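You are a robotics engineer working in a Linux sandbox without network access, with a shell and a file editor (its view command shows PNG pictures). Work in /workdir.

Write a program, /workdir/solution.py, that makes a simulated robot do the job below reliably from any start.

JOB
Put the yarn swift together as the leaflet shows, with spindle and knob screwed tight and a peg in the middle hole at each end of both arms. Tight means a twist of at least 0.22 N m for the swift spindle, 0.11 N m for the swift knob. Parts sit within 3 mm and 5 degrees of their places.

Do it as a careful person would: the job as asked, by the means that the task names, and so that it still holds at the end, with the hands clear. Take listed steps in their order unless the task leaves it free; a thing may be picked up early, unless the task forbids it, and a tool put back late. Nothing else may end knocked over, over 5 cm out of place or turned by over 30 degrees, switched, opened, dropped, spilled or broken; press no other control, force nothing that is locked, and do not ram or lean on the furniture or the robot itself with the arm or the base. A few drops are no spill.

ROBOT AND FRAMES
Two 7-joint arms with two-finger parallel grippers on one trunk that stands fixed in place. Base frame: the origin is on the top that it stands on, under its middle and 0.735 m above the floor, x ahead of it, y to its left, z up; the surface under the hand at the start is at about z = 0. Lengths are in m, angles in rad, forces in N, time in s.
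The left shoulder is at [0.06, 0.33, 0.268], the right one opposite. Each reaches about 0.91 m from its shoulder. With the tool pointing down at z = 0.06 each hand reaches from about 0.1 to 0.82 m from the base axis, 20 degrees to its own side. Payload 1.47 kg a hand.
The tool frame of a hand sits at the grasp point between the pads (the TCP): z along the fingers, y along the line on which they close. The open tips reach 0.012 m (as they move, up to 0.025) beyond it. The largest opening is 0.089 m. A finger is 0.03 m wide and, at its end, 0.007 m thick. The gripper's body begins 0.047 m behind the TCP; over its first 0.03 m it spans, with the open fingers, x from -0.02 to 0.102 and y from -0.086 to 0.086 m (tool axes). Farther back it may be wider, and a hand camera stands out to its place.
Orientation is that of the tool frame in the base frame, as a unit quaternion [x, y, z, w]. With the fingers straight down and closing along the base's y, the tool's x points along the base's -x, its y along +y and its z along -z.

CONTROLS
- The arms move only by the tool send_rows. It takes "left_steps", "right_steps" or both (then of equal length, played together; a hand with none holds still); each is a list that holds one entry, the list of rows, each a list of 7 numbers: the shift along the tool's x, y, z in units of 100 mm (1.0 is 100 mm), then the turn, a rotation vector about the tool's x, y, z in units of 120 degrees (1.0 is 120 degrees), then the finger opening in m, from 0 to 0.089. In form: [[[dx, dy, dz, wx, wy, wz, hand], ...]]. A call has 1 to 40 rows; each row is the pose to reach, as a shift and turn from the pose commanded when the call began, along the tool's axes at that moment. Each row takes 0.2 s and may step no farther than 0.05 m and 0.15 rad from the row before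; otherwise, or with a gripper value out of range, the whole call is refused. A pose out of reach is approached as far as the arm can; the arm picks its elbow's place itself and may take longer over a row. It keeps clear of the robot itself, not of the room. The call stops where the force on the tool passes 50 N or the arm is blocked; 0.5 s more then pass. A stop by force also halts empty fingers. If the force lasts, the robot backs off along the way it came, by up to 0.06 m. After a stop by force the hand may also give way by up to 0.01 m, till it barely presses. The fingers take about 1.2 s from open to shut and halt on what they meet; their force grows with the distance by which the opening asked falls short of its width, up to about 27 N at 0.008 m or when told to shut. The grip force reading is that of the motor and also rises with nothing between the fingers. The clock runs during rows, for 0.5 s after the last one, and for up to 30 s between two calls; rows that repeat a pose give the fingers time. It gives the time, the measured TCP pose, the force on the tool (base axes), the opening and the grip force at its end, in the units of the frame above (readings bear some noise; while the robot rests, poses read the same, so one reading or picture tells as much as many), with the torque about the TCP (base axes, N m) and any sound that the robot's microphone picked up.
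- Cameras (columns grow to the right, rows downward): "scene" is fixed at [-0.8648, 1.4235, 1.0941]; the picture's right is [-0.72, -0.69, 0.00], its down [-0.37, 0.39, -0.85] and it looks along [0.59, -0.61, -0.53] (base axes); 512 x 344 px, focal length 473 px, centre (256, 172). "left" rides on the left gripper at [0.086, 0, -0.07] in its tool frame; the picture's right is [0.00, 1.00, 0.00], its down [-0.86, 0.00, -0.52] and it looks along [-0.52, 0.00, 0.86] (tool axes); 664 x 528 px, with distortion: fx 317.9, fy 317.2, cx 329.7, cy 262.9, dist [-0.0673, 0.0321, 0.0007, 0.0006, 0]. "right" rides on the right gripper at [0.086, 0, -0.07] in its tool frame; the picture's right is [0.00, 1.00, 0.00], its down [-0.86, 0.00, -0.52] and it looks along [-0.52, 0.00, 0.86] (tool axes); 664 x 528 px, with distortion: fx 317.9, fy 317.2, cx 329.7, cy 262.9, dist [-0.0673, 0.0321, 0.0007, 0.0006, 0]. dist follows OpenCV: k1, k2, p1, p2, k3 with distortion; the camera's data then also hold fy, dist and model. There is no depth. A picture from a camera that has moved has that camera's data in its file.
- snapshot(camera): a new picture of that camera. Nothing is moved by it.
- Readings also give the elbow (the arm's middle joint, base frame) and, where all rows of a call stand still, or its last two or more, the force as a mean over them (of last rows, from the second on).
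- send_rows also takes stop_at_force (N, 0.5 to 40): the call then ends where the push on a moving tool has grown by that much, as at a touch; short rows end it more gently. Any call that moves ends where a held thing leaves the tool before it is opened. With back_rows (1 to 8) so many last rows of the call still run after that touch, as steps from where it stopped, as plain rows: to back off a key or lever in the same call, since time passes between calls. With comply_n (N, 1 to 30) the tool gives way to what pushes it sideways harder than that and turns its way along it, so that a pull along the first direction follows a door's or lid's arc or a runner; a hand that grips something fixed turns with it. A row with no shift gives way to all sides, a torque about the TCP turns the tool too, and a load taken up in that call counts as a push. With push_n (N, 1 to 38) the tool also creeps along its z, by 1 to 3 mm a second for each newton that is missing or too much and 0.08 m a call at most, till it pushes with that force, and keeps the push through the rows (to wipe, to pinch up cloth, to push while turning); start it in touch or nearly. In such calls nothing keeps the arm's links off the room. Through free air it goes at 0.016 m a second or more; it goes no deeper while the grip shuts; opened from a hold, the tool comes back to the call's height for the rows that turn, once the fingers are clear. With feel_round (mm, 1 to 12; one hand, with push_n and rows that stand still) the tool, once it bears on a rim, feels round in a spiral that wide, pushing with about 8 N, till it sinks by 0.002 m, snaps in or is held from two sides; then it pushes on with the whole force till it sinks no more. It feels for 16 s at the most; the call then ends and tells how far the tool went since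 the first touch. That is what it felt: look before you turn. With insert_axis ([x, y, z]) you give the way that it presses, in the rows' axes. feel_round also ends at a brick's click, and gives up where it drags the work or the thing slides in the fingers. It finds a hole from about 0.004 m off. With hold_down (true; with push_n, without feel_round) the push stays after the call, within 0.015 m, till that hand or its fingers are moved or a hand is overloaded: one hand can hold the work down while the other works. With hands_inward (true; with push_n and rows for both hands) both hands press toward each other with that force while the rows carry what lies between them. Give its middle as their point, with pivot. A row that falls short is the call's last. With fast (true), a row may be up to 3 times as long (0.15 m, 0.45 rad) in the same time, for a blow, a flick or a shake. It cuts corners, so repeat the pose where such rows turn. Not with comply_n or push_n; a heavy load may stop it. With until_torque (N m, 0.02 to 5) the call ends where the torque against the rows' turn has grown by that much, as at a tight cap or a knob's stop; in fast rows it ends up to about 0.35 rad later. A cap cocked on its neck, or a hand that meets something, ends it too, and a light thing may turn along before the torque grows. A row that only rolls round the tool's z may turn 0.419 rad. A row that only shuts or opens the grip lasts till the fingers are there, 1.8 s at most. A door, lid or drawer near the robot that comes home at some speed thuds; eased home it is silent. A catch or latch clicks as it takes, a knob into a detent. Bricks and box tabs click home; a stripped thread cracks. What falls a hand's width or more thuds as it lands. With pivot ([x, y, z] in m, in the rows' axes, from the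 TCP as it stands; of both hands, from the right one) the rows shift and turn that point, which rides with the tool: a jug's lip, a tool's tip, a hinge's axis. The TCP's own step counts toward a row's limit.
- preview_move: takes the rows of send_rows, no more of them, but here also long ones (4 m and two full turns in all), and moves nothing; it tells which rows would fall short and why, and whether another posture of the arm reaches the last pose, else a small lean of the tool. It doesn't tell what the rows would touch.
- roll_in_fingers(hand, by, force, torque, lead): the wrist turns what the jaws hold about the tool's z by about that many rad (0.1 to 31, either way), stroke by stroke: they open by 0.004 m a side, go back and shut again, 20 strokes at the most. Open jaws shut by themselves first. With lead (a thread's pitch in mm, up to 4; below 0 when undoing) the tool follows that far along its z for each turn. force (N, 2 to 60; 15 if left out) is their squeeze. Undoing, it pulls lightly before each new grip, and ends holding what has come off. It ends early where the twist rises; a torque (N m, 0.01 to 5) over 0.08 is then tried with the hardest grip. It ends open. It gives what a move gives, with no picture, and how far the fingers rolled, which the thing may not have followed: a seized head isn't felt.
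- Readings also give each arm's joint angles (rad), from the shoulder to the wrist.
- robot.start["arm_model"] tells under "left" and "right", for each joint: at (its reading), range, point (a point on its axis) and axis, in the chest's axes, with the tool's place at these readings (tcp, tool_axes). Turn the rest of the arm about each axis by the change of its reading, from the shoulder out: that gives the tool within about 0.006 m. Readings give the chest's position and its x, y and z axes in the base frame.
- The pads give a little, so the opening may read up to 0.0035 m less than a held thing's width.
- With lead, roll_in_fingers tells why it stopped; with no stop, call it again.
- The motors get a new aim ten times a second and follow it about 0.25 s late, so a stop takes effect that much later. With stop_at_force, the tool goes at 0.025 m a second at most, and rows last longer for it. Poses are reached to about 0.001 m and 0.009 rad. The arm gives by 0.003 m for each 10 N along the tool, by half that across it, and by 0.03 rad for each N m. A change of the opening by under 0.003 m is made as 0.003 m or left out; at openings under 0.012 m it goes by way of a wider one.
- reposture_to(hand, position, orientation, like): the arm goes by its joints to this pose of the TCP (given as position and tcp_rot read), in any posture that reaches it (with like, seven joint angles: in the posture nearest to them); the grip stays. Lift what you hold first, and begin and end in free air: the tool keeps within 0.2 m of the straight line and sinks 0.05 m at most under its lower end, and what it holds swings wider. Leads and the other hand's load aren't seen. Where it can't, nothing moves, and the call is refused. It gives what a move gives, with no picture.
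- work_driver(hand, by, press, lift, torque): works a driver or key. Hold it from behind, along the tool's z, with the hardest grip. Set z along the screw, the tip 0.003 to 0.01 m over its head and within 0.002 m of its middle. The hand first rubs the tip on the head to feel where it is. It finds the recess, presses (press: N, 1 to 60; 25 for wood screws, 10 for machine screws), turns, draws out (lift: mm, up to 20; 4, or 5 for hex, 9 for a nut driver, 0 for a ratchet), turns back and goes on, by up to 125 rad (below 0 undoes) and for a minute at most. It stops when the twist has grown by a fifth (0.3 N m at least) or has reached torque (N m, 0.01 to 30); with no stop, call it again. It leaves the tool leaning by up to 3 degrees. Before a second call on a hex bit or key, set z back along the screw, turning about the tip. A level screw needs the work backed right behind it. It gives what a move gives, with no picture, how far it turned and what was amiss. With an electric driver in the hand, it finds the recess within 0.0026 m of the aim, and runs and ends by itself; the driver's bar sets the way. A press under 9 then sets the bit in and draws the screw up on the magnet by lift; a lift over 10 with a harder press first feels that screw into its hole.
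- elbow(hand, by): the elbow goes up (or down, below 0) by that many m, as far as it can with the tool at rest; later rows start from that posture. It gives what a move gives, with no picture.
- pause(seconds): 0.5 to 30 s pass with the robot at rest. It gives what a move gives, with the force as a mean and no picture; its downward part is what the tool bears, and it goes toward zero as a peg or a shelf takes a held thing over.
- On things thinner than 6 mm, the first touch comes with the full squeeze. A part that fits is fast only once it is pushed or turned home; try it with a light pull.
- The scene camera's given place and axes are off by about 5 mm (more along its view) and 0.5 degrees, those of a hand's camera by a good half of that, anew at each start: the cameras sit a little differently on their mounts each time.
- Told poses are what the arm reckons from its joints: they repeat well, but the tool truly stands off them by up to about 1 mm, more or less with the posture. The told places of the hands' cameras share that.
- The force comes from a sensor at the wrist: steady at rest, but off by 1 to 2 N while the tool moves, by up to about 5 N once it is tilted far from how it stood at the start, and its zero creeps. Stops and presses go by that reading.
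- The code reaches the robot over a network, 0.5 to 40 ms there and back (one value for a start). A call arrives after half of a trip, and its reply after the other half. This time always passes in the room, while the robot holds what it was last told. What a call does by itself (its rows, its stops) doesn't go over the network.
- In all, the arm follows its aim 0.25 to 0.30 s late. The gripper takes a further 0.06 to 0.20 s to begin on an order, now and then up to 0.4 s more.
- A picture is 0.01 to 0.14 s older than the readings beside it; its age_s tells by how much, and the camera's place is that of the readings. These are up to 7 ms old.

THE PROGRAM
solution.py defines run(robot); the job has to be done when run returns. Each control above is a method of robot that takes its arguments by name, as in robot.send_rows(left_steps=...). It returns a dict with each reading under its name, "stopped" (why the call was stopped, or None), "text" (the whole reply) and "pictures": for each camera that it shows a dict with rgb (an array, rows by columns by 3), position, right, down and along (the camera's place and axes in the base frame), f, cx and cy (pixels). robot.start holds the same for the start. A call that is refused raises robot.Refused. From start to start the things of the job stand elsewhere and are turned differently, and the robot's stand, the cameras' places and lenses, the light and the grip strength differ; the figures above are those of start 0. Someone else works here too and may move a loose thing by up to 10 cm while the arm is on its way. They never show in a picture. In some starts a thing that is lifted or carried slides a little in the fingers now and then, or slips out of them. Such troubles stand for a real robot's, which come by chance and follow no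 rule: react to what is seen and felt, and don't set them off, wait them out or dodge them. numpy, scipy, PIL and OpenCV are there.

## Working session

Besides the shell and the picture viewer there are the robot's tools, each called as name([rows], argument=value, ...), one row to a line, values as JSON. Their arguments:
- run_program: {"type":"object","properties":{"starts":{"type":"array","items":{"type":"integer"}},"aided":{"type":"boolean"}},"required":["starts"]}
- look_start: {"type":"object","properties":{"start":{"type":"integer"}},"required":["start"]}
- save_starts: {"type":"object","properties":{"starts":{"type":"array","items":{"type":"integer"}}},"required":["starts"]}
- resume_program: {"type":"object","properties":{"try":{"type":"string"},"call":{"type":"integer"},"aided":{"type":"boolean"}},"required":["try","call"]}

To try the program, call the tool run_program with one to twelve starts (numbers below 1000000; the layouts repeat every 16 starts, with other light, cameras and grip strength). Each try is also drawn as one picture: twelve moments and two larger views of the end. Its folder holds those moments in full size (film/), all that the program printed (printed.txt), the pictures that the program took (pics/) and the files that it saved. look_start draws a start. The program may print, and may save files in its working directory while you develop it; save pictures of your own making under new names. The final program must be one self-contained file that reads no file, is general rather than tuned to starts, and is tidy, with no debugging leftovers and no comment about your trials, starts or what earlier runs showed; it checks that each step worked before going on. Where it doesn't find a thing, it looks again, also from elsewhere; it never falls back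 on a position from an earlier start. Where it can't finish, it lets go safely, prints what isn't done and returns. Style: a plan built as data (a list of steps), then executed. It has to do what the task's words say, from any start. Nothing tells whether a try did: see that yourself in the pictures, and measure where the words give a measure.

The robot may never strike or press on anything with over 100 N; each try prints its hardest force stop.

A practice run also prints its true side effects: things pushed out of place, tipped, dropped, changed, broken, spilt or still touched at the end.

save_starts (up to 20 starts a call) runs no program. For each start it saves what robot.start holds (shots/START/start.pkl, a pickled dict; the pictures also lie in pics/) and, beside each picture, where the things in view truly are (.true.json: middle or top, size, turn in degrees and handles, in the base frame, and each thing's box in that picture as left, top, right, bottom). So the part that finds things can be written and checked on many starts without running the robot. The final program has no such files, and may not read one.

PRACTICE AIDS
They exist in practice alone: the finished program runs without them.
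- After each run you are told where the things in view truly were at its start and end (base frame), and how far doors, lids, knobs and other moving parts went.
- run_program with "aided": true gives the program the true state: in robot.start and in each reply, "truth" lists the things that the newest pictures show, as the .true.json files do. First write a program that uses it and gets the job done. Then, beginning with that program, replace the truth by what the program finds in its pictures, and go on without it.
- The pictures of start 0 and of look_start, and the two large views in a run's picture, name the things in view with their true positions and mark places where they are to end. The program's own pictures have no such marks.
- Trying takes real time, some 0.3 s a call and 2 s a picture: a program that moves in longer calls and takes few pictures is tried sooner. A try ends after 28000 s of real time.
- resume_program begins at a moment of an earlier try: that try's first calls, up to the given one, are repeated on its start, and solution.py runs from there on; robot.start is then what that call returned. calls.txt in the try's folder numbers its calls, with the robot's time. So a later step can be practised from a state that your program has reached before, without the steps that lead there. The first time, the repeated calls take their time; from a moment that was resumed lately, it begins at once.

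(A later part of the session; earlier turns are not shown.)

```bash
cd /workdir && ls && wc -l src/* *.py | head -60 && cat src/a_geom.py
```

```text
_all.py
build.py
dev.py
e1.py
e2.py
e3.py
e4.py
e5.py
e6.py
e7.py
e8.py
lg.py
lib0.py
lib1.py
mk.py
mock.py
mont.py
o1.txt
o2.txt
parts1.py
pics
pv.py
pv2.py
runs
sh.py
shim.py
shots
solution.py
src
src_017
st.py
start0
t1.py
t10.py
t11.py
t12.py
t13.py
t14.py
t15.py
t16.py
t17.py
t2.py
t3.py
t4.py
t5.py
t6.py
t7.py
t8.py
t9.py
tab.py
vis1.py
x1.py
x18.py
x19.py
   206 src/a_geom.py
   260 src/b_see.py
   186 src/c_find.py
   213 src/d_hand.py
   317 src/e_work.py
   329 src/f_job.py
  1339 _all.py
     5 build.py
    33 dev.py
    34 e1.py
    61 e2.py
    17 e3.py
    26 e4.py
    44 e5.py
    23 e6.py
    25 e7.py
    22 e8.py
    16 lg.py
    25 lib0.py
    98 lib1.py
    13 mk.py
    73 mock.py
    13 mont.py
    31 parts1.py
    22 pv.py
    23 pv2.py
    29 sh.py
   127 shim.py
  1493 solution.py
    10 st.py
    27 t1.py
    39 t10.py
    23 t11.py
    15 t12.py
    11 t13.py
     8 t14.py
    26 t15.py
    10 t16.py
    12 t17.py
    18 t2.py
    11 t3.py
     5 t4.py
    15 t5.py
    25 t6.py
     4 t7.py
    32 t8.py
    27 t9.py
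    19 tab.py
   145 vis1.py
    16 x1.py
    43 x18.py
    23 x19.py
  5667 total
"""Put the yarn swift together.

The hand cameras find the parts and measure them by fitting their known outlines to the pictures.
Grasps and paths are checked against a height map of what was seen, and every fit is made by feel.
PLAN, at the end of the file, lists the steps; run() carries them out.  Units: m, rad, N, N m.
"""
import functools
import itertools
import math
from dataclasses import dataclass, replace

import cv2
import numpy as np
from scipy.spatial.transform import Rotation

PI = math.pi
inv = np.linalg.inv
norm = np.linalg.norm


class Setback(Exception):
    """Something did not go as meant; the message tells what was seen or felt."""


# ---------------------------------------------------------------- poses (4 x 4 matrices)

def pose(place=(0, 0, 0), turn=(0, 0, 0)):
    result = np.eye(4)
    result[:3, :3] = cv2.Rodrigues(np.array(turn, float))[0]
    result[:3, 3] = place
    return result


def shift(x=0.0, y=0.0, z=0.0):
    return pose((x, y, z))


def about(x=0.0, y=0.0, z=0.0):
    return pose(turn=(x, y, z))


def apply(frame, points):
    """Points given in a frame, or in each of a stack of frames, as seen from outside."""
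    return np.asarray(points) @ np.swapaxes(frame[..., :3, :3], -1, -2) + frame[..., None, :3, 3]


def placed(frame, place):
    return shift(*(place - frame[:3, 3])) @ frame


def turn_of(frame):
    return Rotation.from_matrix(frame[:3, :3]).as_rotvec()


def apart(a, b):
    """Distance and angle between two poses."""
    return norm(a[:3, 3] - b[:3, 3]), norm(turn_of(inv(a) @ b))


def wrap(angle, period=2 * PI):
    return (angle + period / 2) % period - period / 2


def heading(vector):
    return math.atan2(vector[1], vector[0])


def lean(axis):
    """The shortest turn that takes the vertical to this axis."""
    pivot = np.array([-axis[1], axis[0], 0.0])
    size = norm(pivot)
    return pivot / size * math.atan2(size, axis[2]) if size > 1e-9 else np.array([PI * (axis[2] < 0), 0, 0])


def tilt(frame):
    return norm(lean(frame[:3, 2]))


def levelled(frame, share=1.0):
    """The frame with that share of its tilt taken out."""
    return placed(pose(turn=-share * lean(frame[:3, 2])) @ frame, frame[:3, 3])


DOWN = about(y=PI)


def tool(yaw, pitch=0.0):
    """The tool pointing down; a negative pitch leans the wrist toward the camera's side."""
    return about(z=yaw) @ about(y=pitch) @ DOWN


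def between(start, end, share):
    return shift(*share * (end - start)[:3, 3]) @ start @ about(*share * turn_of(inv(start) @ end))


def line(start, end, step, turn_step=0.13):
    """Poses along the straight way from one pose to another."""
    distance, angle = apart(start, end)
    count = max(1, math.ceil(distance / step), math.ceil(angle / turn_step))
    return [between(start, end, k / count) for k in range(1, count + 1)]


# ---------------------------------------------------------------- the parts

# A paint is two colour directions; going into a thing, the colour grows along one of them.
PAINTS = {
    'red': ((1.0, -1.2, 0.0), (1.0, -1.2, 0.0)),
    'pale': ((0.4, 0.9, -0.6), (0.4, 0.9, -0.6)),
    'white': ((0.0, 0.1, 0.9), (-0.8, 0.0, 0.8)),
    'steel': ((0.0, 0.2, 0.6), (-0.8, 0.0, 0.6)),
    'green': ((-0.9, 0.4, 0.0), (-0.9, 0.4, 0.0)),
    'bore': ((-0.4, -0.4, -0.2), (-0.4, -0.4, -0.2)),
    'crease': ((0.4, 0.3, 0.1), (-0.4, -0.3, -0.1)),
}


def box(xs, ys, zs):
    return np.array(list(itertools.product(xs, ys, zs)), float)


def surface(sides, spacing):
    """Points all over the faces of a box."""
    points = box(*(np.linspace(*side, math.ceil(abs(side[1] - side[0]) / spacing) + 1) for side in sides))
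    return points[((points == points.min(0)) | (points == points.max(0))).any(1)]


def circle(radius, z, x=0.0, count=36):
    angles = np.arange(count) * 2 * PI / count
    return np.column_stack([x + radius * np.cos(angles), radius * np.sin(angles), np.full(count, z)])


def lathe(*profile):
    return np.vstack([circle(radius, z) for radius, z in profile])


@dataclass(frozen=True, eq=False)
class Shape:
    """A part, upright as in the finished swift, with its origin in the middle of the face it sits on."""
    solids: tuple           # convex pieces: (corners, paint)
    bores: tuple = ()       # holes seen from above: (x, z, radius), the middle one first
    width: float = 0.0      # between the fingers
    height: float = 0.0     # of the piece that is gripped
    length: float = 0.0     # of a bar, along x; 0 for a round part
    notch_up: bool = False

    @property
    def corners(self):
        return np.vstack([corners for corners, _ in self.solids])


def bar(length, width, height, paint, notch_up, bore, peg_holes=()):
    sides, gap = (-width / 2, width / 2), width / 2 + 0.0004
    whole, notched = ((0, height / 2), (height / 2, height))[::1 if notch_up else -1]
    solids = [box((end * gap, end * length / 2), sides, notched) for end in (-1, 1)]
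    solids.append(box((-length / 2, length / 2), sides, whole))
    bores = [(0.0, height / 2 if notch_up else height, bore)]
    bores += [(end * x, height, 0.005) for end in (-1, 1) for x in peg_holes]
    return Shape(tuple((solid, paint) for solid in solids), tuple(bores), width, height, length, notch_up)


PEG_HOLES = (0.11, 0.145, 0.18)
LOWER_FOOT = bar(0.24, 0.032, 0.022, 'red', True, 0.0035)
UPPER_FOOT = bar(0.24, 0.032, 0.022, 'red', False, 0.0043)
LOWER_ARM = bar(0.4, 0.028, 0.018, 'pale', True, 0.0043, PEG_HOLES)
UPPER_ARM = bar(0.4, 0.028, 0.018, 'pale', False, 0.0043, PEG_HOLES)
ARMS = (LOWER_ARM, UPPER_ARM)
RING = Shape(((lathe((0.0144, 0), (0.015, 0.0006), (0.015, 0.0074), (0.0144, 0.008)), 'white'),),
             ((0.0, 0.007, 0.0043),), 0.03, 0.008)
KNOB = Shape(((lathe((0.014, 0), (0.016, 0.002), (0.016, 0.022), (0.014, 0.024)), 'red'),), (), 0.032, 0.024)
SPINDLE = Shape(((lathe((0.0157, 0), (0.017, 0.0013), (0.017, 0.0231), (0.0157, 0.0244)), 'red'),
                 (lathe((0.0022, -0.0165), (0.0032, -0.0155), (0.0032, 0)), 'steel'),
                 (lathe((0.0034, 0.0244), (0.0034, 0.068), (0.0024, 0.069)), 'steel')), (), 0.034, 0.0244)
PEG = Shape(((lathe((0.0088, 0), (0.0073, 0.078)), 'red'),
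             (lathe((0.0073, 0.076), (0.01, 0.079), (0.01, 0.082), (0.0082, 0.0855)), 'red'),
             (lathe((0.0038, -0.016), (0.0047, -0.015), (0.0047, 0)), 'red')), (), 0.016, 0.085)
BOARD_TOP, RACK_TOP, LEAFLET_TOP = 0.009, 0.027, 0.275
BOARD = Shape(((box((-0.46, 0.46), (-0.15, 0.15), (0, BOARD_TOP)), 'green'),), (), 0.3, BOARD_TOP, 0.92)
RACK = Shape(((box((-0.09, 0.09), (-0.016, 0.016), (0, 0.018)), 'pale'),), (), 0.032, 0.018, 0.18)
BLOCK = Shape(((box((-0.018, 0.018), (-0.018, 0.018), (0, 0.018)), 'pale'),), ((0.0, 0.018, 0.0045),),
              0.036, 0.018, 0.036)


@dataclass(eq=False)
class Part:
    name: str
    shape: Shape
    pose: np.ndarray = None     # None while it is not known
    base: 'Part' = None         # what it is mounted on; None while it is loose
    astray: bool = False        # whether pose is only where it was lost

    @property
    def middle(self):
        return apply(self.pose, [(0, 0, self.shape.height / 2)])[0]

    def at(self, frame):
        return replace(self, pose=frame)

    def skin(self):
        """Points all over the box round the part."""
        corners = self.shape.corners
        return apply(self.pose, surface(np.column_stack([corners.min(0), corners.max(0)]), 0.012))

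    def gap(self, points, axes=3):
        """How far the nearest of the points lies from the box round the part; with 2 axes, as seen from above."""
        local, corners = apply(inv(self.pose), points), self.shape.corners
        return norm((local - local.clip(corners.min(0), corners.max(0)))[:, :axes], axis=1).min()
```

```bash
cd /workdir && cat src/b_see.py
```

```text
# ---------------------------------------------------------------- pictures

SHOULDERS = {'left': np.array([0.06, 0.33, 0.268]), 'right': np.array([0.06, -0.33, 0.268])}
COLUMNS = [(*shoulder[:2], 0.064) for shoulder in SHOULDERS.values()] + [(0.03, 0.0, 0.05)]   # x, y, radius


def finger_reach(opening):
    """How far the finger tips stand beyond the TCP."""
    return float(np.interp(opening, (0.03, 0.04, 0.05, 0.07, 0.089), (0.025, 0.024, 0.0229, 0.0186, 0.0121)))


def finger_boxes(opening):
    """The fingers and their links in the tool's frame, as (xs, ys, zs)."""
    inner, tip = opening / 2, finger_reach(opening)
    pieces = ((0.015, 0.007, 0.0, 0.02), (0.015, 0.013, 0.018, 0.04), (0.018, 0.024, 0.036, 0.06),
              (0.018, 0.045, 0.055, 0.085))
    return [((-wide, wide), (side * inner, side * (inner + thick)), (tip - end, tip - start))
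            for side in (-1, 1) for wide, thick, start, end in pieces]


class View:
    """A picture of a hand camera.  mount is that camera's correction: a shift and a turn in its own axes."""

    def __init__(self, picture, mount, tcp, opening):
        self.image = cv2.GaussianBlur(picture['rgb'].astype(np.float32), (0, 0), 0.7)
        axes = np.column_stack([picture['right'], picture['down'], picture['along']])
        self.told = pose(picture['position'], Rotation.from_matrix(axes).as_rotvec())
        self.focal = np.array([picture['f'], picture.get('fy', picture['f'])])
        self.centre = np.array([picture['cx'], picture['cy']])
        self.distortion = picture.get('dist', (0, 0, 0, 0, 0))
        self.mount, self.tcp, self.opening = mount, tcp, opening
        self.refresh()

    def refresh(self):
        """Take up the present correction, and mask what the gripper hides."""
        self.camera = self.told @ pose(self.mount[:3], self.mount[3:])
        self.free = np.ones(self.image.shape[:2], np.uint8)
        for piece in finger_boxes(self.opening):
            self.paint(self.free, apply(self.tcp, box(*piece)), 0)
        self.free[-50:] = 0
        self.free = cv2.erode(self.free, np.ones((5, 5), np.uint8), borderValue=0)

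    def paint(self, image, corners, value):
        if self.depth(corners).min() > 0.005:
            cv2.fillConvexPoly(image, cv2.convexHull(self.project(corners).round().astype(np.int32)), value)

    def depth(self, points):
        return (points - self.camera[:3, 3]) @ self.camera[:3, 2]

    def rays(self, points):
        local = (points - self.camera[:3, 3]) @ self.camera[:3, :3]
        return local[..., :2] / np.maximum(local[..., 2:], 0.005)

    def project(self, points):
        k1, k2, p1, p2, k3 = self.distortion
        x, y = np.moveaxis(self.rays(points), -1, 0)
        r = np.minimum(x * x + y * y, 2.5)
        gain = 1 + r * (k1 + r * (k2 + r * k3))
        bent = [x * gain + 2 * p1 * x * y + p2 * (r + 2 * x * x), y * gain + 2 * p2 * x * y + p1 * (r + 2 * y * y)]
        return np.stack(bent, -1) * self.focal + self.centre

    def sample(self, image, pixels):
        """Values of an image at a 2-d array of pixel places; 0 outside it."""
        return cv2.remap(image, pixels.clip(-9, 9999).astype(np.float32), None, cv2.INTER_LINEAR)

    def shows(self, pixels):
        return self.sample(self.free, pixels) > 0


# ---------------------------------------------------------------- fitting outlines

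FLAT = (0.01, 0.01, 0.0003, 0.002, 0.002, 0.2)      # how far a pose may be off: x, y, z and turns about them
LEANING = (0.01, 0.01, 0.004, 0.3, 0.3, 0.2)
LEVEL = (0.005, 0.005, 1e-6, 1e-6, 1e-6, 0.05)
IN_PLACE = (0.003, 0.003, 0.0003, 0.04, 0.04, 0.04)
BETWEEN_FINGERS = (0.003, 0.003, 0.0005, 0.005, 0.005, 0.03)
IN_FINGERS = (0.002, 0.001, 0.001, 0.01, 0.05, 0.01)    # along and about the tool's axes
SLIDING = (0.006, 0.001, 0.004, 0.02, 0.2, 0.02)
MOUNT_SLACK = (0.003, 0.003, 0.005, 0.006, 0.006, 0.006)
PICTURE_DRIFT = 1.0                                 # pixels


class Silhouette:
    """The outline of a convex solid in a view."""

    def __init__(self, view, corners, paint):
        rays = view.rays(corners)
        order = cv2.convexHull((rays * 1000).astype(np.float32), returnPoints=False).ravel()
        sides = np.roll(rays[order], -1, 0) - rays[order]
        self.corners, self.paint, self.top = corners[order], paint, corners[:, 2].max()
        self.depths = np.maximum(view.depth(self.corners), 0.005)
        self.lengths = norm(sides, axis=1) + 1e-12
        self.normals = np.column_stack([sides[:, 1], -sides[:, 0]]) / self.lengths[:, None]
        self.offsets = (rays[order] * self.normals).sum(1)

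    def points(self, spacing):
        """Points of the solid, evenly spread along the outline, and its outward normals there."""
        ends = np.concatenate([[0], np.cumsum(np.minimum(self.lengths, 3))])
        along = np.arange(spacing / 2, ends[-1], spacing)
        side = np.searchsorted(ends, along) - 1
        following = (side + 1) % len(self.corners)
        share = (along - ends[side]) / np.diff(ends)[side]
        near, far = (1 - share) / self.depths[side], share / self.depths[following]
        share = (far / (near + far))[:, None]
        return self.corners[side] * (1 - share) + self.corners[following] * share, self.normals[side]

    def covers(self, rays):
        return (rays @ self.normals.T - self.offsets).max(1) < 0


def silhouettes(view, part):
    return [Silhouette(view, apply(part.pose, corners), paint) for corners, paint in part.shape.solids]


BORDER, CREASE, FAINT = 0, -1, -2       # labels of outline points; k > 0 is the rim of the kth bore


def outline(view, part, own, foreign):
    """Where a part should show edges: points, outward normals, paints and labels."""
    shape, pixel, to_part = part.shape, 1 / view.focal[0], inv(part.pose)
    facing = np.sign(apply(to_part, [view.camera[:3, 3]])[0, 2])
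    pieces = []
    for solid, (corners, paint) in zip(own, shape.solids):
        covers = [each for each in own if each is not solid] + foreign
        pieces.append((solid, 4 * pixel, FAINT if paint == 'steel' else BORDER, covers, None))
        if paint != 'steel' and shape is not BOARD:
            face = corners[facing * corners[:, 2] > (facing * corners[:, 2]).max() - 0.0015]
            pieces.append((Silhouette(view, apply(part.pose, face), 'crease'), 4 * pixel,
                           CREASE if shape.length else FAINT, covers, solid))
    for label, (x, z, radius) in enumerate(shape.bores, 1):
        rim = Silhouette(view, apply(part.pose, circle(radius, z, x)), 'bore')
        pieces.append((rim, rim.lengths.sum() / 16, label, foreign, None))
    found = []
    for piece, spacing, label, covers, within in pieces:
        points, normals = piece.points(spacing)
        if len(points):
            keep = view.shows(view.project(points)[None])[0] & (view.depth(points) > 0.02)
            rays, out = view.rays(points), 1.5 * pixel * normals
            for cover in covers:
                keep &= ~(cover.covers(rays + out) & (cover.paint == piece.paint))
                keep &= ~((cover.covers(rays + out) | cover.covers(rays - out)) & (cover.top > points[:, 2] + 0.001))
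            if within is not None:
                keep &= within.covers(rays + 2 * out)
            if shape.length and shape is not BOARD:     # a bar's lower edges are lost in its shadow
                keep &= np.abs(apply(to_part, points)[:, 2] - shape.height * (facing < 0)) > 0.001
            count = keep.sum()
            found.append((points[keep], normals[keep], np.tile(PAINTS[piece.paint], (count, 1, 1)),
                          np.full(count, label), np.full(count, piece.paint in ('bore', 'crease'))))
    return [np.concatenate(column) for column in zip(*found)]


def find_edges(view, pixels, normals, paints, by_brightness, reach):
    """Offset and strength of the likeliest edge along each normal, within reach pixels."""
    steps = np.arange(-reach - 2, reach + 2.01, 0.5)
    lines = pixels[:, None] + steps[None, :, None] * normals[:, None]
    across = (normals[:, ::-1] * (-1, 1))[:, None]
    colour = sum(view.sample(view.image, lines + k * across) for k in (-1.2, 0, 1.2)) / 3
    slope = np.einsum('nsc,npc->nsp', colour[:, :-2] - colour[:, 2:], paints).max(2)
    free = view.shows(lines)
    peak = free[:, :-2] & free[:, 2:] & (slope >= np.roll(slope, 1, 1)) & (slope > np.roll(slope, -1, 1))
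    peak[:, [0, -1]] = False
    index, steps = np.arange(1, len(steps) - 1), steps[1:-1]
    inner, outer = (colour[:, (index + k).clip(0, len(index) + 1)] + 4 for k in (-3, 3))
    light_in, light_out = inner.sum(2, keepdims=True), outer.sum(2, keepdims=True)
    change = norm(inner / light_in - outer / light_out, axis=2) + 0.08 * np.abs(np.log(light_in / light_out))[..., 0]
    score = np.where(by_brightness[:, None], slope, change * np.sqrt((slope / 12).clip(0, 1)))
    best = (score * peak * np.exp(-0.6 * (steps / reach) ** 2)).argmax(1).clip(1, len(steps) - 2)
    rows = np.arange(len(best))
    before, at, after = (slope[rows, best + k] for k in (-1, 0, 1))
    offset = steps[best] + (0.25 * (before - after) / np.minimum(before - 2 * at + after, -1e-6)).clip(-0.3, 0.3)
    return offset, at * peak[rows, best]


@dataclass
class Fit:
    parts: list         # at their fitted poses
    marks: np.ndarray   # per outline point: view, part, label, whether on an edge, whether red just inside

    def share(self, view=None, part=None, label=None):
        """The share of the chosen outline points that lie on an edge."""
        marks = self.marks[(self.marks[:, 2] != FAINT) | (self.marks[:, 3] > 0)]
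        for column, wanted in enumerate((view, part, label)):
            if wanted is not None:
                marks = marks[marks[:, column] == wanted]
        return marks[:, 3].sum() / max(len(marks), 12)

    @property
    def quality(self):
        """From 0 to 1: how well the first part fits, by its edges, its middle hole and its colour."""
        shape, own = self.parts[0].shape, self.marks[(self.marks[:, 1] == 0) & (self.marks[:, 2] == BORDER)]
        edges = (self.share(part=0) + max((self.share(view, 0) for view in set(own[:, 0])), default=0)) / 2
        red = own[:, 4].sum() / max(len(own), 1)
        plausible = red > 0.3 if shape.solids[0][1] == 'red' else red < 0.6
        return (0.6 * edges + 0.4 * self.share(part=0, label=1) if shape.bores else edges) * (1 if plausible else 0.5)

    @property
    def pose(self):
        return self.parts[0].pose


def fit(parts, views, slack, frame=None, swing=0.0, reach=8, others=(), mount=None):
    """Move the parts as one body, about the frame's origin and axes, till their outlines lie on the views' edges.

    The swift's arms may also swing singly about the frame's z.  Others only hide things.  A given mount is fitted as well.
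    The unknowns are: the body's pose, the swings, a small drift of each picture, and the mount.
    """
    frame = parts[0].pose if frame is None else frame
    local = [inv(frame) @ part.pose for part in parts]
    swings = [max(swing * (part.shape in ARMS), 1e-7) for part in parts]
    drifts = [PICTURE_DRIFT if len(views) > 1 else 1e-3] * 2 * len(views)
    slack = np.concatenate([slack, swings, drifts, MOUNT_SLACK if mount is not None else []])
    state = np.concatenate([np.zeros(6 + len(swings) + len(drifts)), mount if mount is not None else []])
    drift = state[6 + len(swings):][:len(drifts)].reshape(-1, 2)
    hiding = [[solid for other in others for solid in silhouettes(view, other)] for view in views]

    def moved():
        body = frame @ pose(state[:3], state[3:6])
        return body, [part.at(body @ about(z=state[6 + k]) @ local[k]) for k, part in enumerate(parts)]

    marks = np.zeros((0, 5), int)
    for span in [r for r in (20, 14, 11, 8, 6, 4) if r <= reach] + [3, 2, 2]:
        body, now = moved()
        rows, edges, labels, reds = [], [], [], []
        for v, view in enumerate(views):
            solids = [silhouettes(view, part) for part in now]
            for k, part in enumerate(now):
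                foreign = hiding[v] + [solid for j, group in enumerate(solids) if j != k for solid in group]
                edge = outline(view, part, solids[k], foreign)
                if not edge or len(edge[0]) < 3:
                    continue
                points, normals, paints, label, by_brightness = edge
                pixels = view.project(points)
                pull = ((view.project(points + 1e-5 * np.eye(3)[:, None]) - pixels) * normals).sum(2).T / 1e-5
                twist = np.cross(points - body[:3, 3], pull) @ body[:3, :3]
                row = [pull @ frame[:3, :3], twist, twist[:, 2:] * (np.arange(len(parts)) == k),
                       np.kron(np.arange(len(views)) == v, normals)]
                if mount is not None:
                    axes = view.camera[:3, :3]
                    row += [-pull @ axes, -np.cross(points - view.camera[:3, 3], pull) @ axes]
                rows.append(np.hstack(row))
                edges.append(find_edges(view, pixels + drift[v], normals, paints, by_brightness, span))
                labels += [(v, k, each) for each in label]
                inside = view.sample(view.image, (pixels + drift[v] - 2.5 * normals)[None])[0] + 3
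                reds += list(inside[:, 0] > 1.35 * inside[:, 1])
        if not rows:
            break
        rows, (offset, strength) = np.vstack(rows), np.hstack(edges)
        step = np.zeros(len(state))
        for round_ in range(6):
            scale = max(0.6, span / (1 + round_) / 1.5)
            weight = ((strength - 2) / 8).clip(0, 1) / (1 + ((offset - rows @ step) / scale) ** 2) ** 2 / (2 * scale) ** 2
            step = np.linalg.solve(rows.T @ (rows * weight[:, None]) + np.diag(slack ** -2.0),
                                   rows.T @ (weight * offset) - state / slack ** 2)
        state += step
        marks = np.column_stack([labels, (np.abs(offset - rows @ step) < 1.3) & (strength > 4), reds])
        if mount is not None:
            mount[:] = state[-6:]
            for view in views:
                view.refresh()
    return Fit(moved()[1], marks)
```

```bash
cd /workdir && cat src/c_find.py
```

```text
# ---------------------------------------------------------------- finding things

CELL = 0.002    # of the maps
UPRIGHT, LYING = np.eye(4), about(y=PI / 2)
RESTS = {SPINDLE: [LYING], PEG: [UPRIGHT, LYING], KNOB: [UPRIGHT, LYING]}


def disc(diameter):
    cells = int(diameter / CELL) | 1
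    return cv2.getStructuringElement(cv2.MORPH_ELLIPSE, (cells, cells))


def spread(views, points):
    """What the views show at a grid of points, as maps of how red, green, white and hole-like it is there."""
    total, weights = np.zeros((4, *points.shape[:2]), np.float32), np.full(points.shape[:2], 1e-3, np.float32)
    for view in views:
        clear = view.free.copy()
        for x, y, radius in COLUMNS:
            view.paint(clear, lathe((radius, 0), (radius - 0.015, 0.08)) + (x, y, 0), 0)
        pixels, depth = view.project(points), view.depth(points)
        weight = (view.sample(clear, pixels) * (depth > 0.03) / (depth ** 2 + 0.01)).astype(np.float32)
        if weight.any():
            red, green, blue = np.log(np.moveaxis(view.sample(view.image, pixels), -1, 0) + 3)
            total += weight * np.stack([((red - green - 0.22) / 0.15).clip(0, 1) * (blue - green > -0.85),
                                        ((green - red - 0.02) / 0.08).clip(0, 1) * (green > blue),
                                        cv2.morphologyEx(blue, cv2.MORPH_TOPHAT, disc(0.042)).clip(0, 0.5) * 2,
                                        cv2.morphologyEx(green, cv2.MORPH_BLACKHAT, disc(0.016)).clip(0, 0.7) / 0.7])
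            weights += weight
    maps = dict(zip(('red', 'green', 'white', 'bore'), total / weights))
    return dict(maps, steel=maps['white'])


def grid(low, high):
    """Points at height 0; rows go along y and columns along x."""
    x, y = np.meshgrid(np.arange(low[0], high[0], CELL), np.arange(low[1], high[1], CELL))
    return np.stack([x, y, np.zeros_like(x)], -1)


def fill(image, corners, origin, value):
    """Draw the plan of a convex solid into a map whose first cell lies at origin."""
    cells = ((corners[:, :2] - origin) / CELL * 16).round().astype(np.int32)
    cv2.fillConvexPoly(image, cv2.convexHull(cells), value, shift=4)


def templates(shape, frame):
    """Kernels, by kind of map, that answer to the shape lying so, with its middle over the origin."""
    half = math.ceil(np.abs(apply(frame, shape.corners)[:, :2]).max() / CELL) + 6
    masks, whole = {}, np.zeros((2 * half + 1,) * 2, np.uint8)
    for corners, paint in shape.solids:
        for mask in (masks.setdefault(paint, np.zeros_like(whole)), whole):
            fill(mask, apply(frame, corners), -half * CELL, 1)
    margins = {paint: cv2.dilate(mask, disc(0.018)) * (1 - whole) for paint, mask in masks.items()}
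    if shape.bores and frame[2, 2] > 0.9:
        masks['bore'] = np.zeros_like(whole)
        for x, z, radius in shape.bores:
            fill(masks['bore'], apply(frame, circle(radius - 0.0015, z, x)), -half * CELL, 1)
        margins['bore'] = whole * (1 - cv2.dilate(masks['bore'], disc(0.008)))
    return {paint: (mask / mask.sum() - 0.8 * margins[paint] / margins[paint].sum()).astype(np.float32)
            for paint, mask in masks.items() if paint != 'pale'}


def squared(part):
    """The nearest pose in which the part stands or lies squarely on the table, the board or the rack."""
    up = part.pose[2, :3]
    if part.shape.length or abs(up[2]) > 0.7:
        rest = np.sign(up) * (np.abs(up) == np.abs(up).max())
    else:
        rest = up * (1, 1, 0)
    frame = pose(part.middle, -lean(part.pose[:3, :3] @ rest)) @ shift(*-part.middle) @ part.pose
    if part.shape is PEG and rest[2] > 0.5:
        return shift(z=RACK_TOP - frame[2, 3]) @ frame
    lowest = apply(frame, part.shape.corners)[:, 2].min()
    return shift(z=BOARD_TOP * (lowest > BOARD_TOP / 2) - lowest) @ frame


def measure(part, views, others=(), reach=8):
    """The best fit of a loose part near its pose; it is taken to lean only where that fits clearly better."""
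    def attempt(frame, slack, span):
        guess = part.at(frame)
        return fit([guess], views, slack, shift(*guess.middle), reach=span, others=others)

    free, retries = attempt(part.pose, LEANING, reach), []
    if 0.2 < free.quality < 0.8 and part.shape.length:
        retries = [squared(free.parts[0]) @ shift(x) for x in (-0.016, -0.008, 0.008, 0.016)]
    elif 0.2 < free.quality < 0.8 and part.shape in (RING, KNOB):
        retries = [pose(free.parts[0].middle, (0.55 * math.cos(way), 0.55 * math.sin(way), 0))
                   @ shift(z=-part.shape.height / 2) for way in np.arange(6) * PI / 3]
    elif free.quality < 0.6 and part.shape is PEG and tilt(part.pose) < 0.6:
        retries = [levelled(part.pose) @ about(size * math.cos(way), size * math.sin(way))
                   for size in (0.15, 0.3) for way in np.arange(12) * PI / 6]
    free = max([free] + [attempt(frame, LEANING, 6) for frame in retries], key=lambda each: each.quality)
    square = attempt(squared(free.parts[0]), FLAT, 6)
    return square if square.quality > free.quality - (0.02 if part.shape.length else 0.08) else free


class Scene:
    """What is known of the table: the board and the things on and around it."""

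    def __init__(self, parts, board=None):
        self.parts = {part.name: part for part in parts}
        self.board = board

    def known(self, *without):
        return [part for part in self.parts.values()
                if part.pose is not None and part.name not in [other.name for other in without]]

    def off_board(self, points):
        """How far points lie outside the board's edge; below 0 on the board."""
        local = apply(inv(self.board.pose), points)
        return (np.abs(local[..., :2]) - (BOARD.length / 2, BOARD.width / 2)).max(-1)

    def ground(self, points):
        return BOARD_TOP * (self.off_board(points) < 0)

    def leaflet(self, points):
        """The height to keep above for the leaflet, which leans back from the board's far edge."""
        local = apply(inv(self.board.pose), points)
        beyond = local[..., 1] - BOARD.width / 2 - 0.012
        return (beyond * 1.4).clip(0, LEAFLET_TOP) * (np.abs(local[..., 0]) < 0.36)

    def find_board(self, views):
        """The board's x runs along it to the right, and its y away from the robot."""
        points = grid((-0.2, -0.9), (0.8, 0.9)) + (0, 0, BOARD_TOP)
        green = cv2.morphologyEx((spread(views, points)['green'] > 0.5).astype(np.uint8), cv2.MORPH_OPEN, disc(0.02))
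        _, patches, sizes, _ = cv2.connectedComponentsWithStats(cv2.dilate(green, disc(0.07)))
        cells = points[(patches == sizes[1:, cv2.CC_STAT_AREA].argmax() + 1) & (green > 0)] if green.any() else []
        if len(cells) * CELL ** 2 < 0.3 * BOARD.length * BOARD.width:
            raise Setback('the green board is not in the pictures')
        middle, size, angle = cv2.minAreaRect(cells[:, :2].astype(np.float32))
        yaw = wrap(math.radians(angle) + PI / 2 * (size[0] < size[1]) + PI / 2, PI) - PI / 2
        guess = Part('board', BOARD, pose((*middle, 0), (0, 0, yaw)))
        self.board = fit([guess], views, FLAT, reach=14, others=self.known()).parts[0]

    def candidates(self, part, rest, views, around, radius):
        """Poses, best first, at which the maps look like the part resting so."""
        area = apply(self.board.pose, box((-0.68, 0.68), (-0.45, 0.3), (0,)))[:, :2]
        low, high = area.min(0), area.max(0)
        if around is not None:
            margin = radius + part.shape.length / 2 + 0.05
            low, high = np.maximum(low, around[:2] - margin), np.minimum(high, around[:2] + margin)
        if (high - low).min() < 0.05:
            return []
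        points, frame = grid(low, high), rest @ shift(z=-part.shape.height / 2)
        frame = shift(z=-apply(frame, part.shape.corners)[:, 2].min()) @ frame
        floor, upright = self.ground(points), rest[2, 2] > 0.9
        feature = part.shape.bores[-1][1] if part.shape.bores else 0.93 * part.shape.height
        level = apply(frame, [(0, 0, feature if upright else part.shape.height / 2)])[0, 2]
        maps = spread(views, points + (floor + level)[..., None] * (0, 0, 1))
        taken = (self.leaflet(points) > 0.02).astype(np.uint8)
        for other in self.known(part):
            for corners, _ in other.shape.solids:
                fill(taken, apply(other.pose, corners), low, 1)
        extent = norm(apply(frame, part.shape.corners)[:, :2], axis=1).max()
        if part.shape.length:
            yaws = np.arange(0, PI, 0.006 / extent)
        else:
            yaws = [0.0] if abs(rest[2, 2]) > 0.9 else np.arange(0, 2 * PI, 0.008 / extent)
        best, which = np.full(floor.shape, -9.0, np.float32), np.zeros(floor.shape)
        maps = {paint: each * (1 - taken) for paint, each in maps.items()}
        for yaw in yaws:
            score = sum(cv2.filter2D(maps[paint], -1, kernel, borderType=cv2.BORDER_CONSTANT)
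                        for paint, kernel in templates(part.shape, about(z=yaw) @ frame).items())
            which[score > best] = yaw
            best = np.maximum(best, score)
        peaks = (best == cv2.dilate(best, disc(0.03))) & (best > 0.2) & (taken == 0)
        if around is not None:
            peaks &= norm(points[..., :2] - around[:2], axis=2) < radius
        order = np.argsort(2 * self.off_board(points[peaks]).clip(0) - best[peaks])[:8]
        return [pose(point + (0, 0, z), (0, 0, yaw)) @ frame
                for point, z, yaw in zip(points[peaks][order], floor[peaks][order], which[peaks][order])]

    def search(self, part, views, around=None, radius=0.2):
        """The best fit of the part in the views, however it rests; None if it is not there."""
        others, best = self.known(part), None
        rests = RESTS.get(part.shape, [UPRIGHT])
        for frame in (frame for rest in rests for frame in self.candidates(part, rest, views, around, radius)):
            guess = part.at(frame)
            near = sorted((view for view in views if view.shows(view.project(guess.middle)[None, None]).all()),
                          key=lambda view: norm(view.camera[:3, 3] - guess.middle))[:3]
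            found = measure(guess.at(squared(guess)), near, others, 6)
            if found.quality > (best.quality if best else 0.55) and all(
                    other.gap([found.parts[0].middle]) > 0 for other in others):
                best = found
                if best.quality > 0.88:
                    break
        return best
```

```bash
cd /workdir && cat src/d_hand.py
```

```text
# ---------------------------------------------------------------- room to move

GRIPPER_BOXES = [((-0.02, 0.102), (-0.05, 0.05), (-0.077, -0.047)), ((-0.04, 0.11), (-0.06, 0.06), (-0.12, -0.077)),
                 ((-0.05, 0.05), (-0.06, 0.06), (-0.3, -0.12))]
FULL_OPENING = 0.089


@functools.lru_cache
def gripper_points(opening):
    return np.vstack([surface(sides, 0.008) for sides in finger_boxes(opening)]
                     + [surface(sides, 0.017) for sides in GRIPPER_BOXES])


class Terrain:
    """The heights of all that stands on the table, each thing widened by a margin."""
    ORIGIN, SIZE = np.array([-0.4, -1.1]), np.array([700, 1100])

    def __init__(self, scene, margin, *without):
        self.scene = scene
        solids = [apply(part.pose, corners) for part in scene.known(*without) for corners, _ in part.shape.solids]
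        for x, y, radius in COLUMNS:
            solids += [circle(radius - margin, 0.012) + (x, y, 0), circle(radius - 0.012 - margin / 2, 0.5) + (x, y, 0)]
        heights = np.zeros(self.SIZE[::-1], np.float32)
        for solid in sorted(solids, key=lambda solid: solid[:, 2].max()):
            fill(heights, solid, self.ORIGIN, solid[:, 2].max())
        self.heights = cv2.dilate(heights, disc(2 * margin))

    def clearance(self, points):
        """The least height of the points over what is under them."""
        if self.scene.board is None:
            return points[..., 2].min(-1) - LEAFLET_TOP
        cells = ((points[..., :2] - self.ORIGIN) / CELL).round().astype(int).clip(0, self.SIZE - 1)
        floor = np.maximum(self.scene.ground(points), self.scene.leaflet(points))
        return (points[..., 2] - np.maximum(floor, self.heights[cells[..., 1], cells[..., 0]])).min(-1)


# ---------------------------------------------------------------- a hand

TWIST_RANGE = (-2 * PI + 0.25, -0.25)   # of the tool's yaw against the arm's azimuth
GIVE = np.array([0.00015, 0.00015, 0.0003])     # how the arm yields along the tool's axes, per N


class Hand:
    """One arm with its gripper and camera.  aim is the commanded pose, tcp the measured one."""

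    def __init__(self, robot, side):
        self.robot, self.side, self.shoulder = robot, side, SHOULDERS[side]
        self.outward = 1 if side == 'left' else -1
        self.mount = np.zeros(6)
        self.load = self.grip = self.taken_at = None    # the part held, its pose in the tool's frame, the tool's then
        self.read(robot.start)
        self.aim, self.opening = self.tcp, FULL_OPENING

    def read(self, reply):
        def reading(name):
            return np.array(reply[f'{self.side}_{name}'])
        self.tcp = pose(reading('position'), Rotation.from_quat(reading('tcp_rot')).as_rotvec())
        self.force, self.torque, self.width = reading('wrist_force'), reading('ft_torque'), float(reading('width'))
        self.twist = self.outward * reading('joint angles')[6] - PI

    def look(self):
        reply = self.robot.snapshot(camera=self.side)
        return View(reply['pictures'][self.side], self.mount, self.tcp, self.width)

    # Poses round the shoulder: radius, azimuth, height, twist, and the tool's lean about two level axes.

    def polar(self, frame, twist=-PI):
        offset = frame[:3, 3] - self.shoulder
        azimuth = heading(offset)
        turned = about(z=-azimuth) @ frame @ DOWN
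        leaning = lean(turned[:3, 2])
        yaw = heading((pose(turn=-leaning) @ turned)[:3, 0])
        return np.array([norm(offset[:2]), azimuth, frame[2, 3], twist + wrap(yaw - twist), *leaning[:2]])

    def unpolar(self, radius, azimuth, height, twist, lean_x=0.0, lean_y=0.0):
        return (shift(*self.shoulder[:2], height) @ about(z=azimuth) @ shift(radius)
                @ about(lean_x, lean_y) @ tool(twist))

    def arc(self, start, end):
        change = end - start
        length = norm([change[0], change[1] * max(start[0], end[0]), change[2]])
        turn = (norm(change[4:]) + abs(change[1] + change[3])
                + abs(change[1]) * max(norm(start[4:]), norm(end[4:])))
        count = math.ceil(max(length / 0.04, turn / 0.13) - 1e-6)
        return [self.unpolar(*(start + change * k / count)) for k in range(1, count + 1)]

    def strain(self, frame):
        """A guess at how awkward a pose is for the arm; infinite where it is plainly out of reach."""
        points = apply(frame, [(0, -0.03, -0.09), (0, 0.03, -0.09), (0, 0, -0.3)])     # the palm's sides, the wrist
        room = min((norm((points - each)[:, :2], axis=1) - (0.128, 0.128, 0.178)).min() for each in SHOULDERS.values())
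        stretch, twist = norm(points[2] - self.shoulder), self.polar(frame)[3]
        if room < 0 or stretch > 0.725 or not TWIST_RANGE[0] < twist < TWIST_RANGE[1]:
            return math.inf
        return max(0.07 - room, 0) * 10 + max(stretch - 0.6, 0) * 8 + 0.02 * (twist + PI) ** 2

    def body(self, sag=0.0):
        """Points of the gripper and its load, which may sag that far to either side, in the tool's frame."""
        if self.load is None:
            return gripper_points(self.opening)
        return np.vstack([gripper_points(round(self.width, 3))]
                         + [self.load.at(about(y=angle) @ self.grip).skin() for angle in {-sag, sag}])

    def ways(self, start, end, terrain, keep_out):
        """Ways between two polar poses, as (height, stops), that do their turning that far out from the shoulder."""
        body = self.body(sag=0.1)
        first, last = (np.array([max(each[0], keep_out), *each[1:]]) for each in (start, end))
        swept = np.eye(6)[3] * (last[1] - first[1])
        for detour in ([], [np.r_[first[:3], last[3:]] + swept], [np.r_[last[:3], first[3:]] - swept],
                       [np.r_[0.36, (first[1:] + last[1:]) / 2]]):
            if all(TWIST_RANGE[0] < each[3] < TWIST_RANGE[1] for each in detour):
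                stops = np.array([start, first, *detour, last, end]) * (1, 1, 0, 1, 1, 1)
                needs = [0.018 - terrain.clearance(apply(np.array([self.unpolar(*a)] + self.arc(a, b)), body)).min()
                         for a, b in zip(stops, stops[1:])]
                stops[:, 2] = np.max([needs[:1] + needs, needs + needs[-1:],
                                      [start[2]] * 2 + [min(start[2], end[2])] * len(detour) + [end[2]] * 2], axis=0)
                yield max(needs) + 0.02 * len(detour), [start, *stops, end]

    def route(self, goal, terrain):
        """Poses to the goal: straight up, across as low as the terrain allows, and straight down."""
        start, end = self.polar(self.aim, self.twist), self.polar(goal)
        far = norm((self.aim - goal)[:2, 3]) > 0.05 or norm(end[3:] - start[3:]) > 0.5
        for keep_out in (0.27 * far, 0):
            ways = itertools.islice(self.ways(start, end, terrain, keep_out), None if far else 1)
            height, stops = min(ways, key=lambda way: way[0])
            if height < 0.4:
                return [each for a, b in zip(stops, stops[1:]) for each in self.arc(a, b)] + [goal]
        raise Setback(f'the {self.side} hand has no clear way')

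    def rows(self, poses, opening):
        rows, last = [], np.zeros(3)
        for step in inv(self.aim) @ np.array(poses):
            turn = turn_of(step)
            last = min((turn * (1 + laps * 2 * PI / max(norm(turn), 1e-9)) for laps in (0, -1, 1, -2)),
                       key=lambda each: norm(each - last))
            rows.append([*map(float, step[:3, 3] / 0.1), *map(float, last / (2 * PI / 3)), float(opening)])
        return {self.side + '_steps': [rows]}

    def reaches(self, poses):
        poses = poses[::-math.ceil(len(poses) / 36)][::-1]
        try:
            return self.robot.preview_move(**self.rows(poses, self.opening))['text'].startswith('every row is in reach')
        except self.robot.Refused:
            return False

    def send(self, poses, **options):
        """One call through the poses.  Returns whether it was stopped."""
        reply = self.robot.send_rows(**self.rows(poses, self.opening), **options)
        self.read(reply)
        (distance, angle), (miss, turn_miss) = apart(self.aim, poses[-1]), apart(poses[-1], self.tcp)
        lost = reply['stopped'] or miss > 0.005 or turn_miss > 0.05
        trust = 1.0 if lost else min(1.0, 10 * distance + angle)
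        self.aim = between(poses[-1], self.tcp, trust)
        if self.load is not None:
            self.load.pose = self.tcp @ self.grip
            if self.width < self.load.shape.width - 0.007:
                part, self.load = self.load, None
                part.astray = True
                raise Setback(f'the {part.name} slipped out of the {self.side} hand')
        return bool(reply['stopped'])

    def play(self, poses):
        """Go through the poses in free air and come to rest."""
        poses = poses + poses[-1:] * 2
        for k in range(0, len(poses), 22):
            chunk = poses[k:k + 22]
            if self.send(chunk) or apart(self.tcp, chunk[-1])[0] > 0.012 or apart(self.tcp, chunk[-1])[1] > 0.1:
                raise Setback(f'the {self.side} hand was held up on its way')

    def glide(self, goal, step=0.03):
        self.play(line(self.aim, goal, step))

    def rise(self, by, step=0.02):
        self.glide(shift(z=by) @ self.aim, step)

    def lower(self, height, force, step):
        """Go straight down to that height, or till the force grows by that much.  Returns whether it touched."""
        goal = shift(z=height - self.aim[2, 3]) @ self.aim
        poses = line(self.aim, goal, step)
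        for k in range(0, len(poses), 40):
            if self.send(poses[k:k + 40], stop_at_force=force):
                self.aim = shift(z=self.tcp[2, 3] - height) @ goal
                return True
        return False

    def descend(self, goal, what):
        """Go over the goal and straight down to it, round something; a touch at the very end is no matter."""
        self.glide(shift(z=self.aim[2, 3] - goal[2, 3]) @ goal)
        if self.lower(goal[2, 3], 5, 0.004):
            if self.tcp[2, 3] > goal[2, 3] + 0.003:
                raise Setback(f'the fingers met something on their way down to {what}')
            self.rise(0.002)

    def circle(self, centre, first, last):
        """Go once round a pose, on a level spiral from the first radius to the last."""
        shares = np.linspace(0, 1, 7 + round(2500 * (first + last)))
        places = (first + shares * (last - first)) * np.exp(2j * PI * shares)
        self.send([shift(place.real, place.imag) @ centre for place in (*places, places[-1])])

    def roll(self, angle, step, **options):
        """Turn about the tool's axis, clockwise from above.  Returns whether it was stopped."""
        count = min(math.ceil(abs(angle) / step), 40)
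        return self.send([self.aim @ about(z=angle * k / count) for k in range(1, count + 1)], **options)

    def set_opening(self, opening):
        if opening != self.opening:
            self.opening = opening
            self.send([self.aim])

    def ease(self, free_force):
        """Give way till the force reads as it did in free air."""
        axes = self.tcp[:3, :3]
        self.send([shift(*axes @ (GIVE * ((self.force - free_force) @ axes))) @ self.aim] * 2)
        self.aim = self.tcp
```

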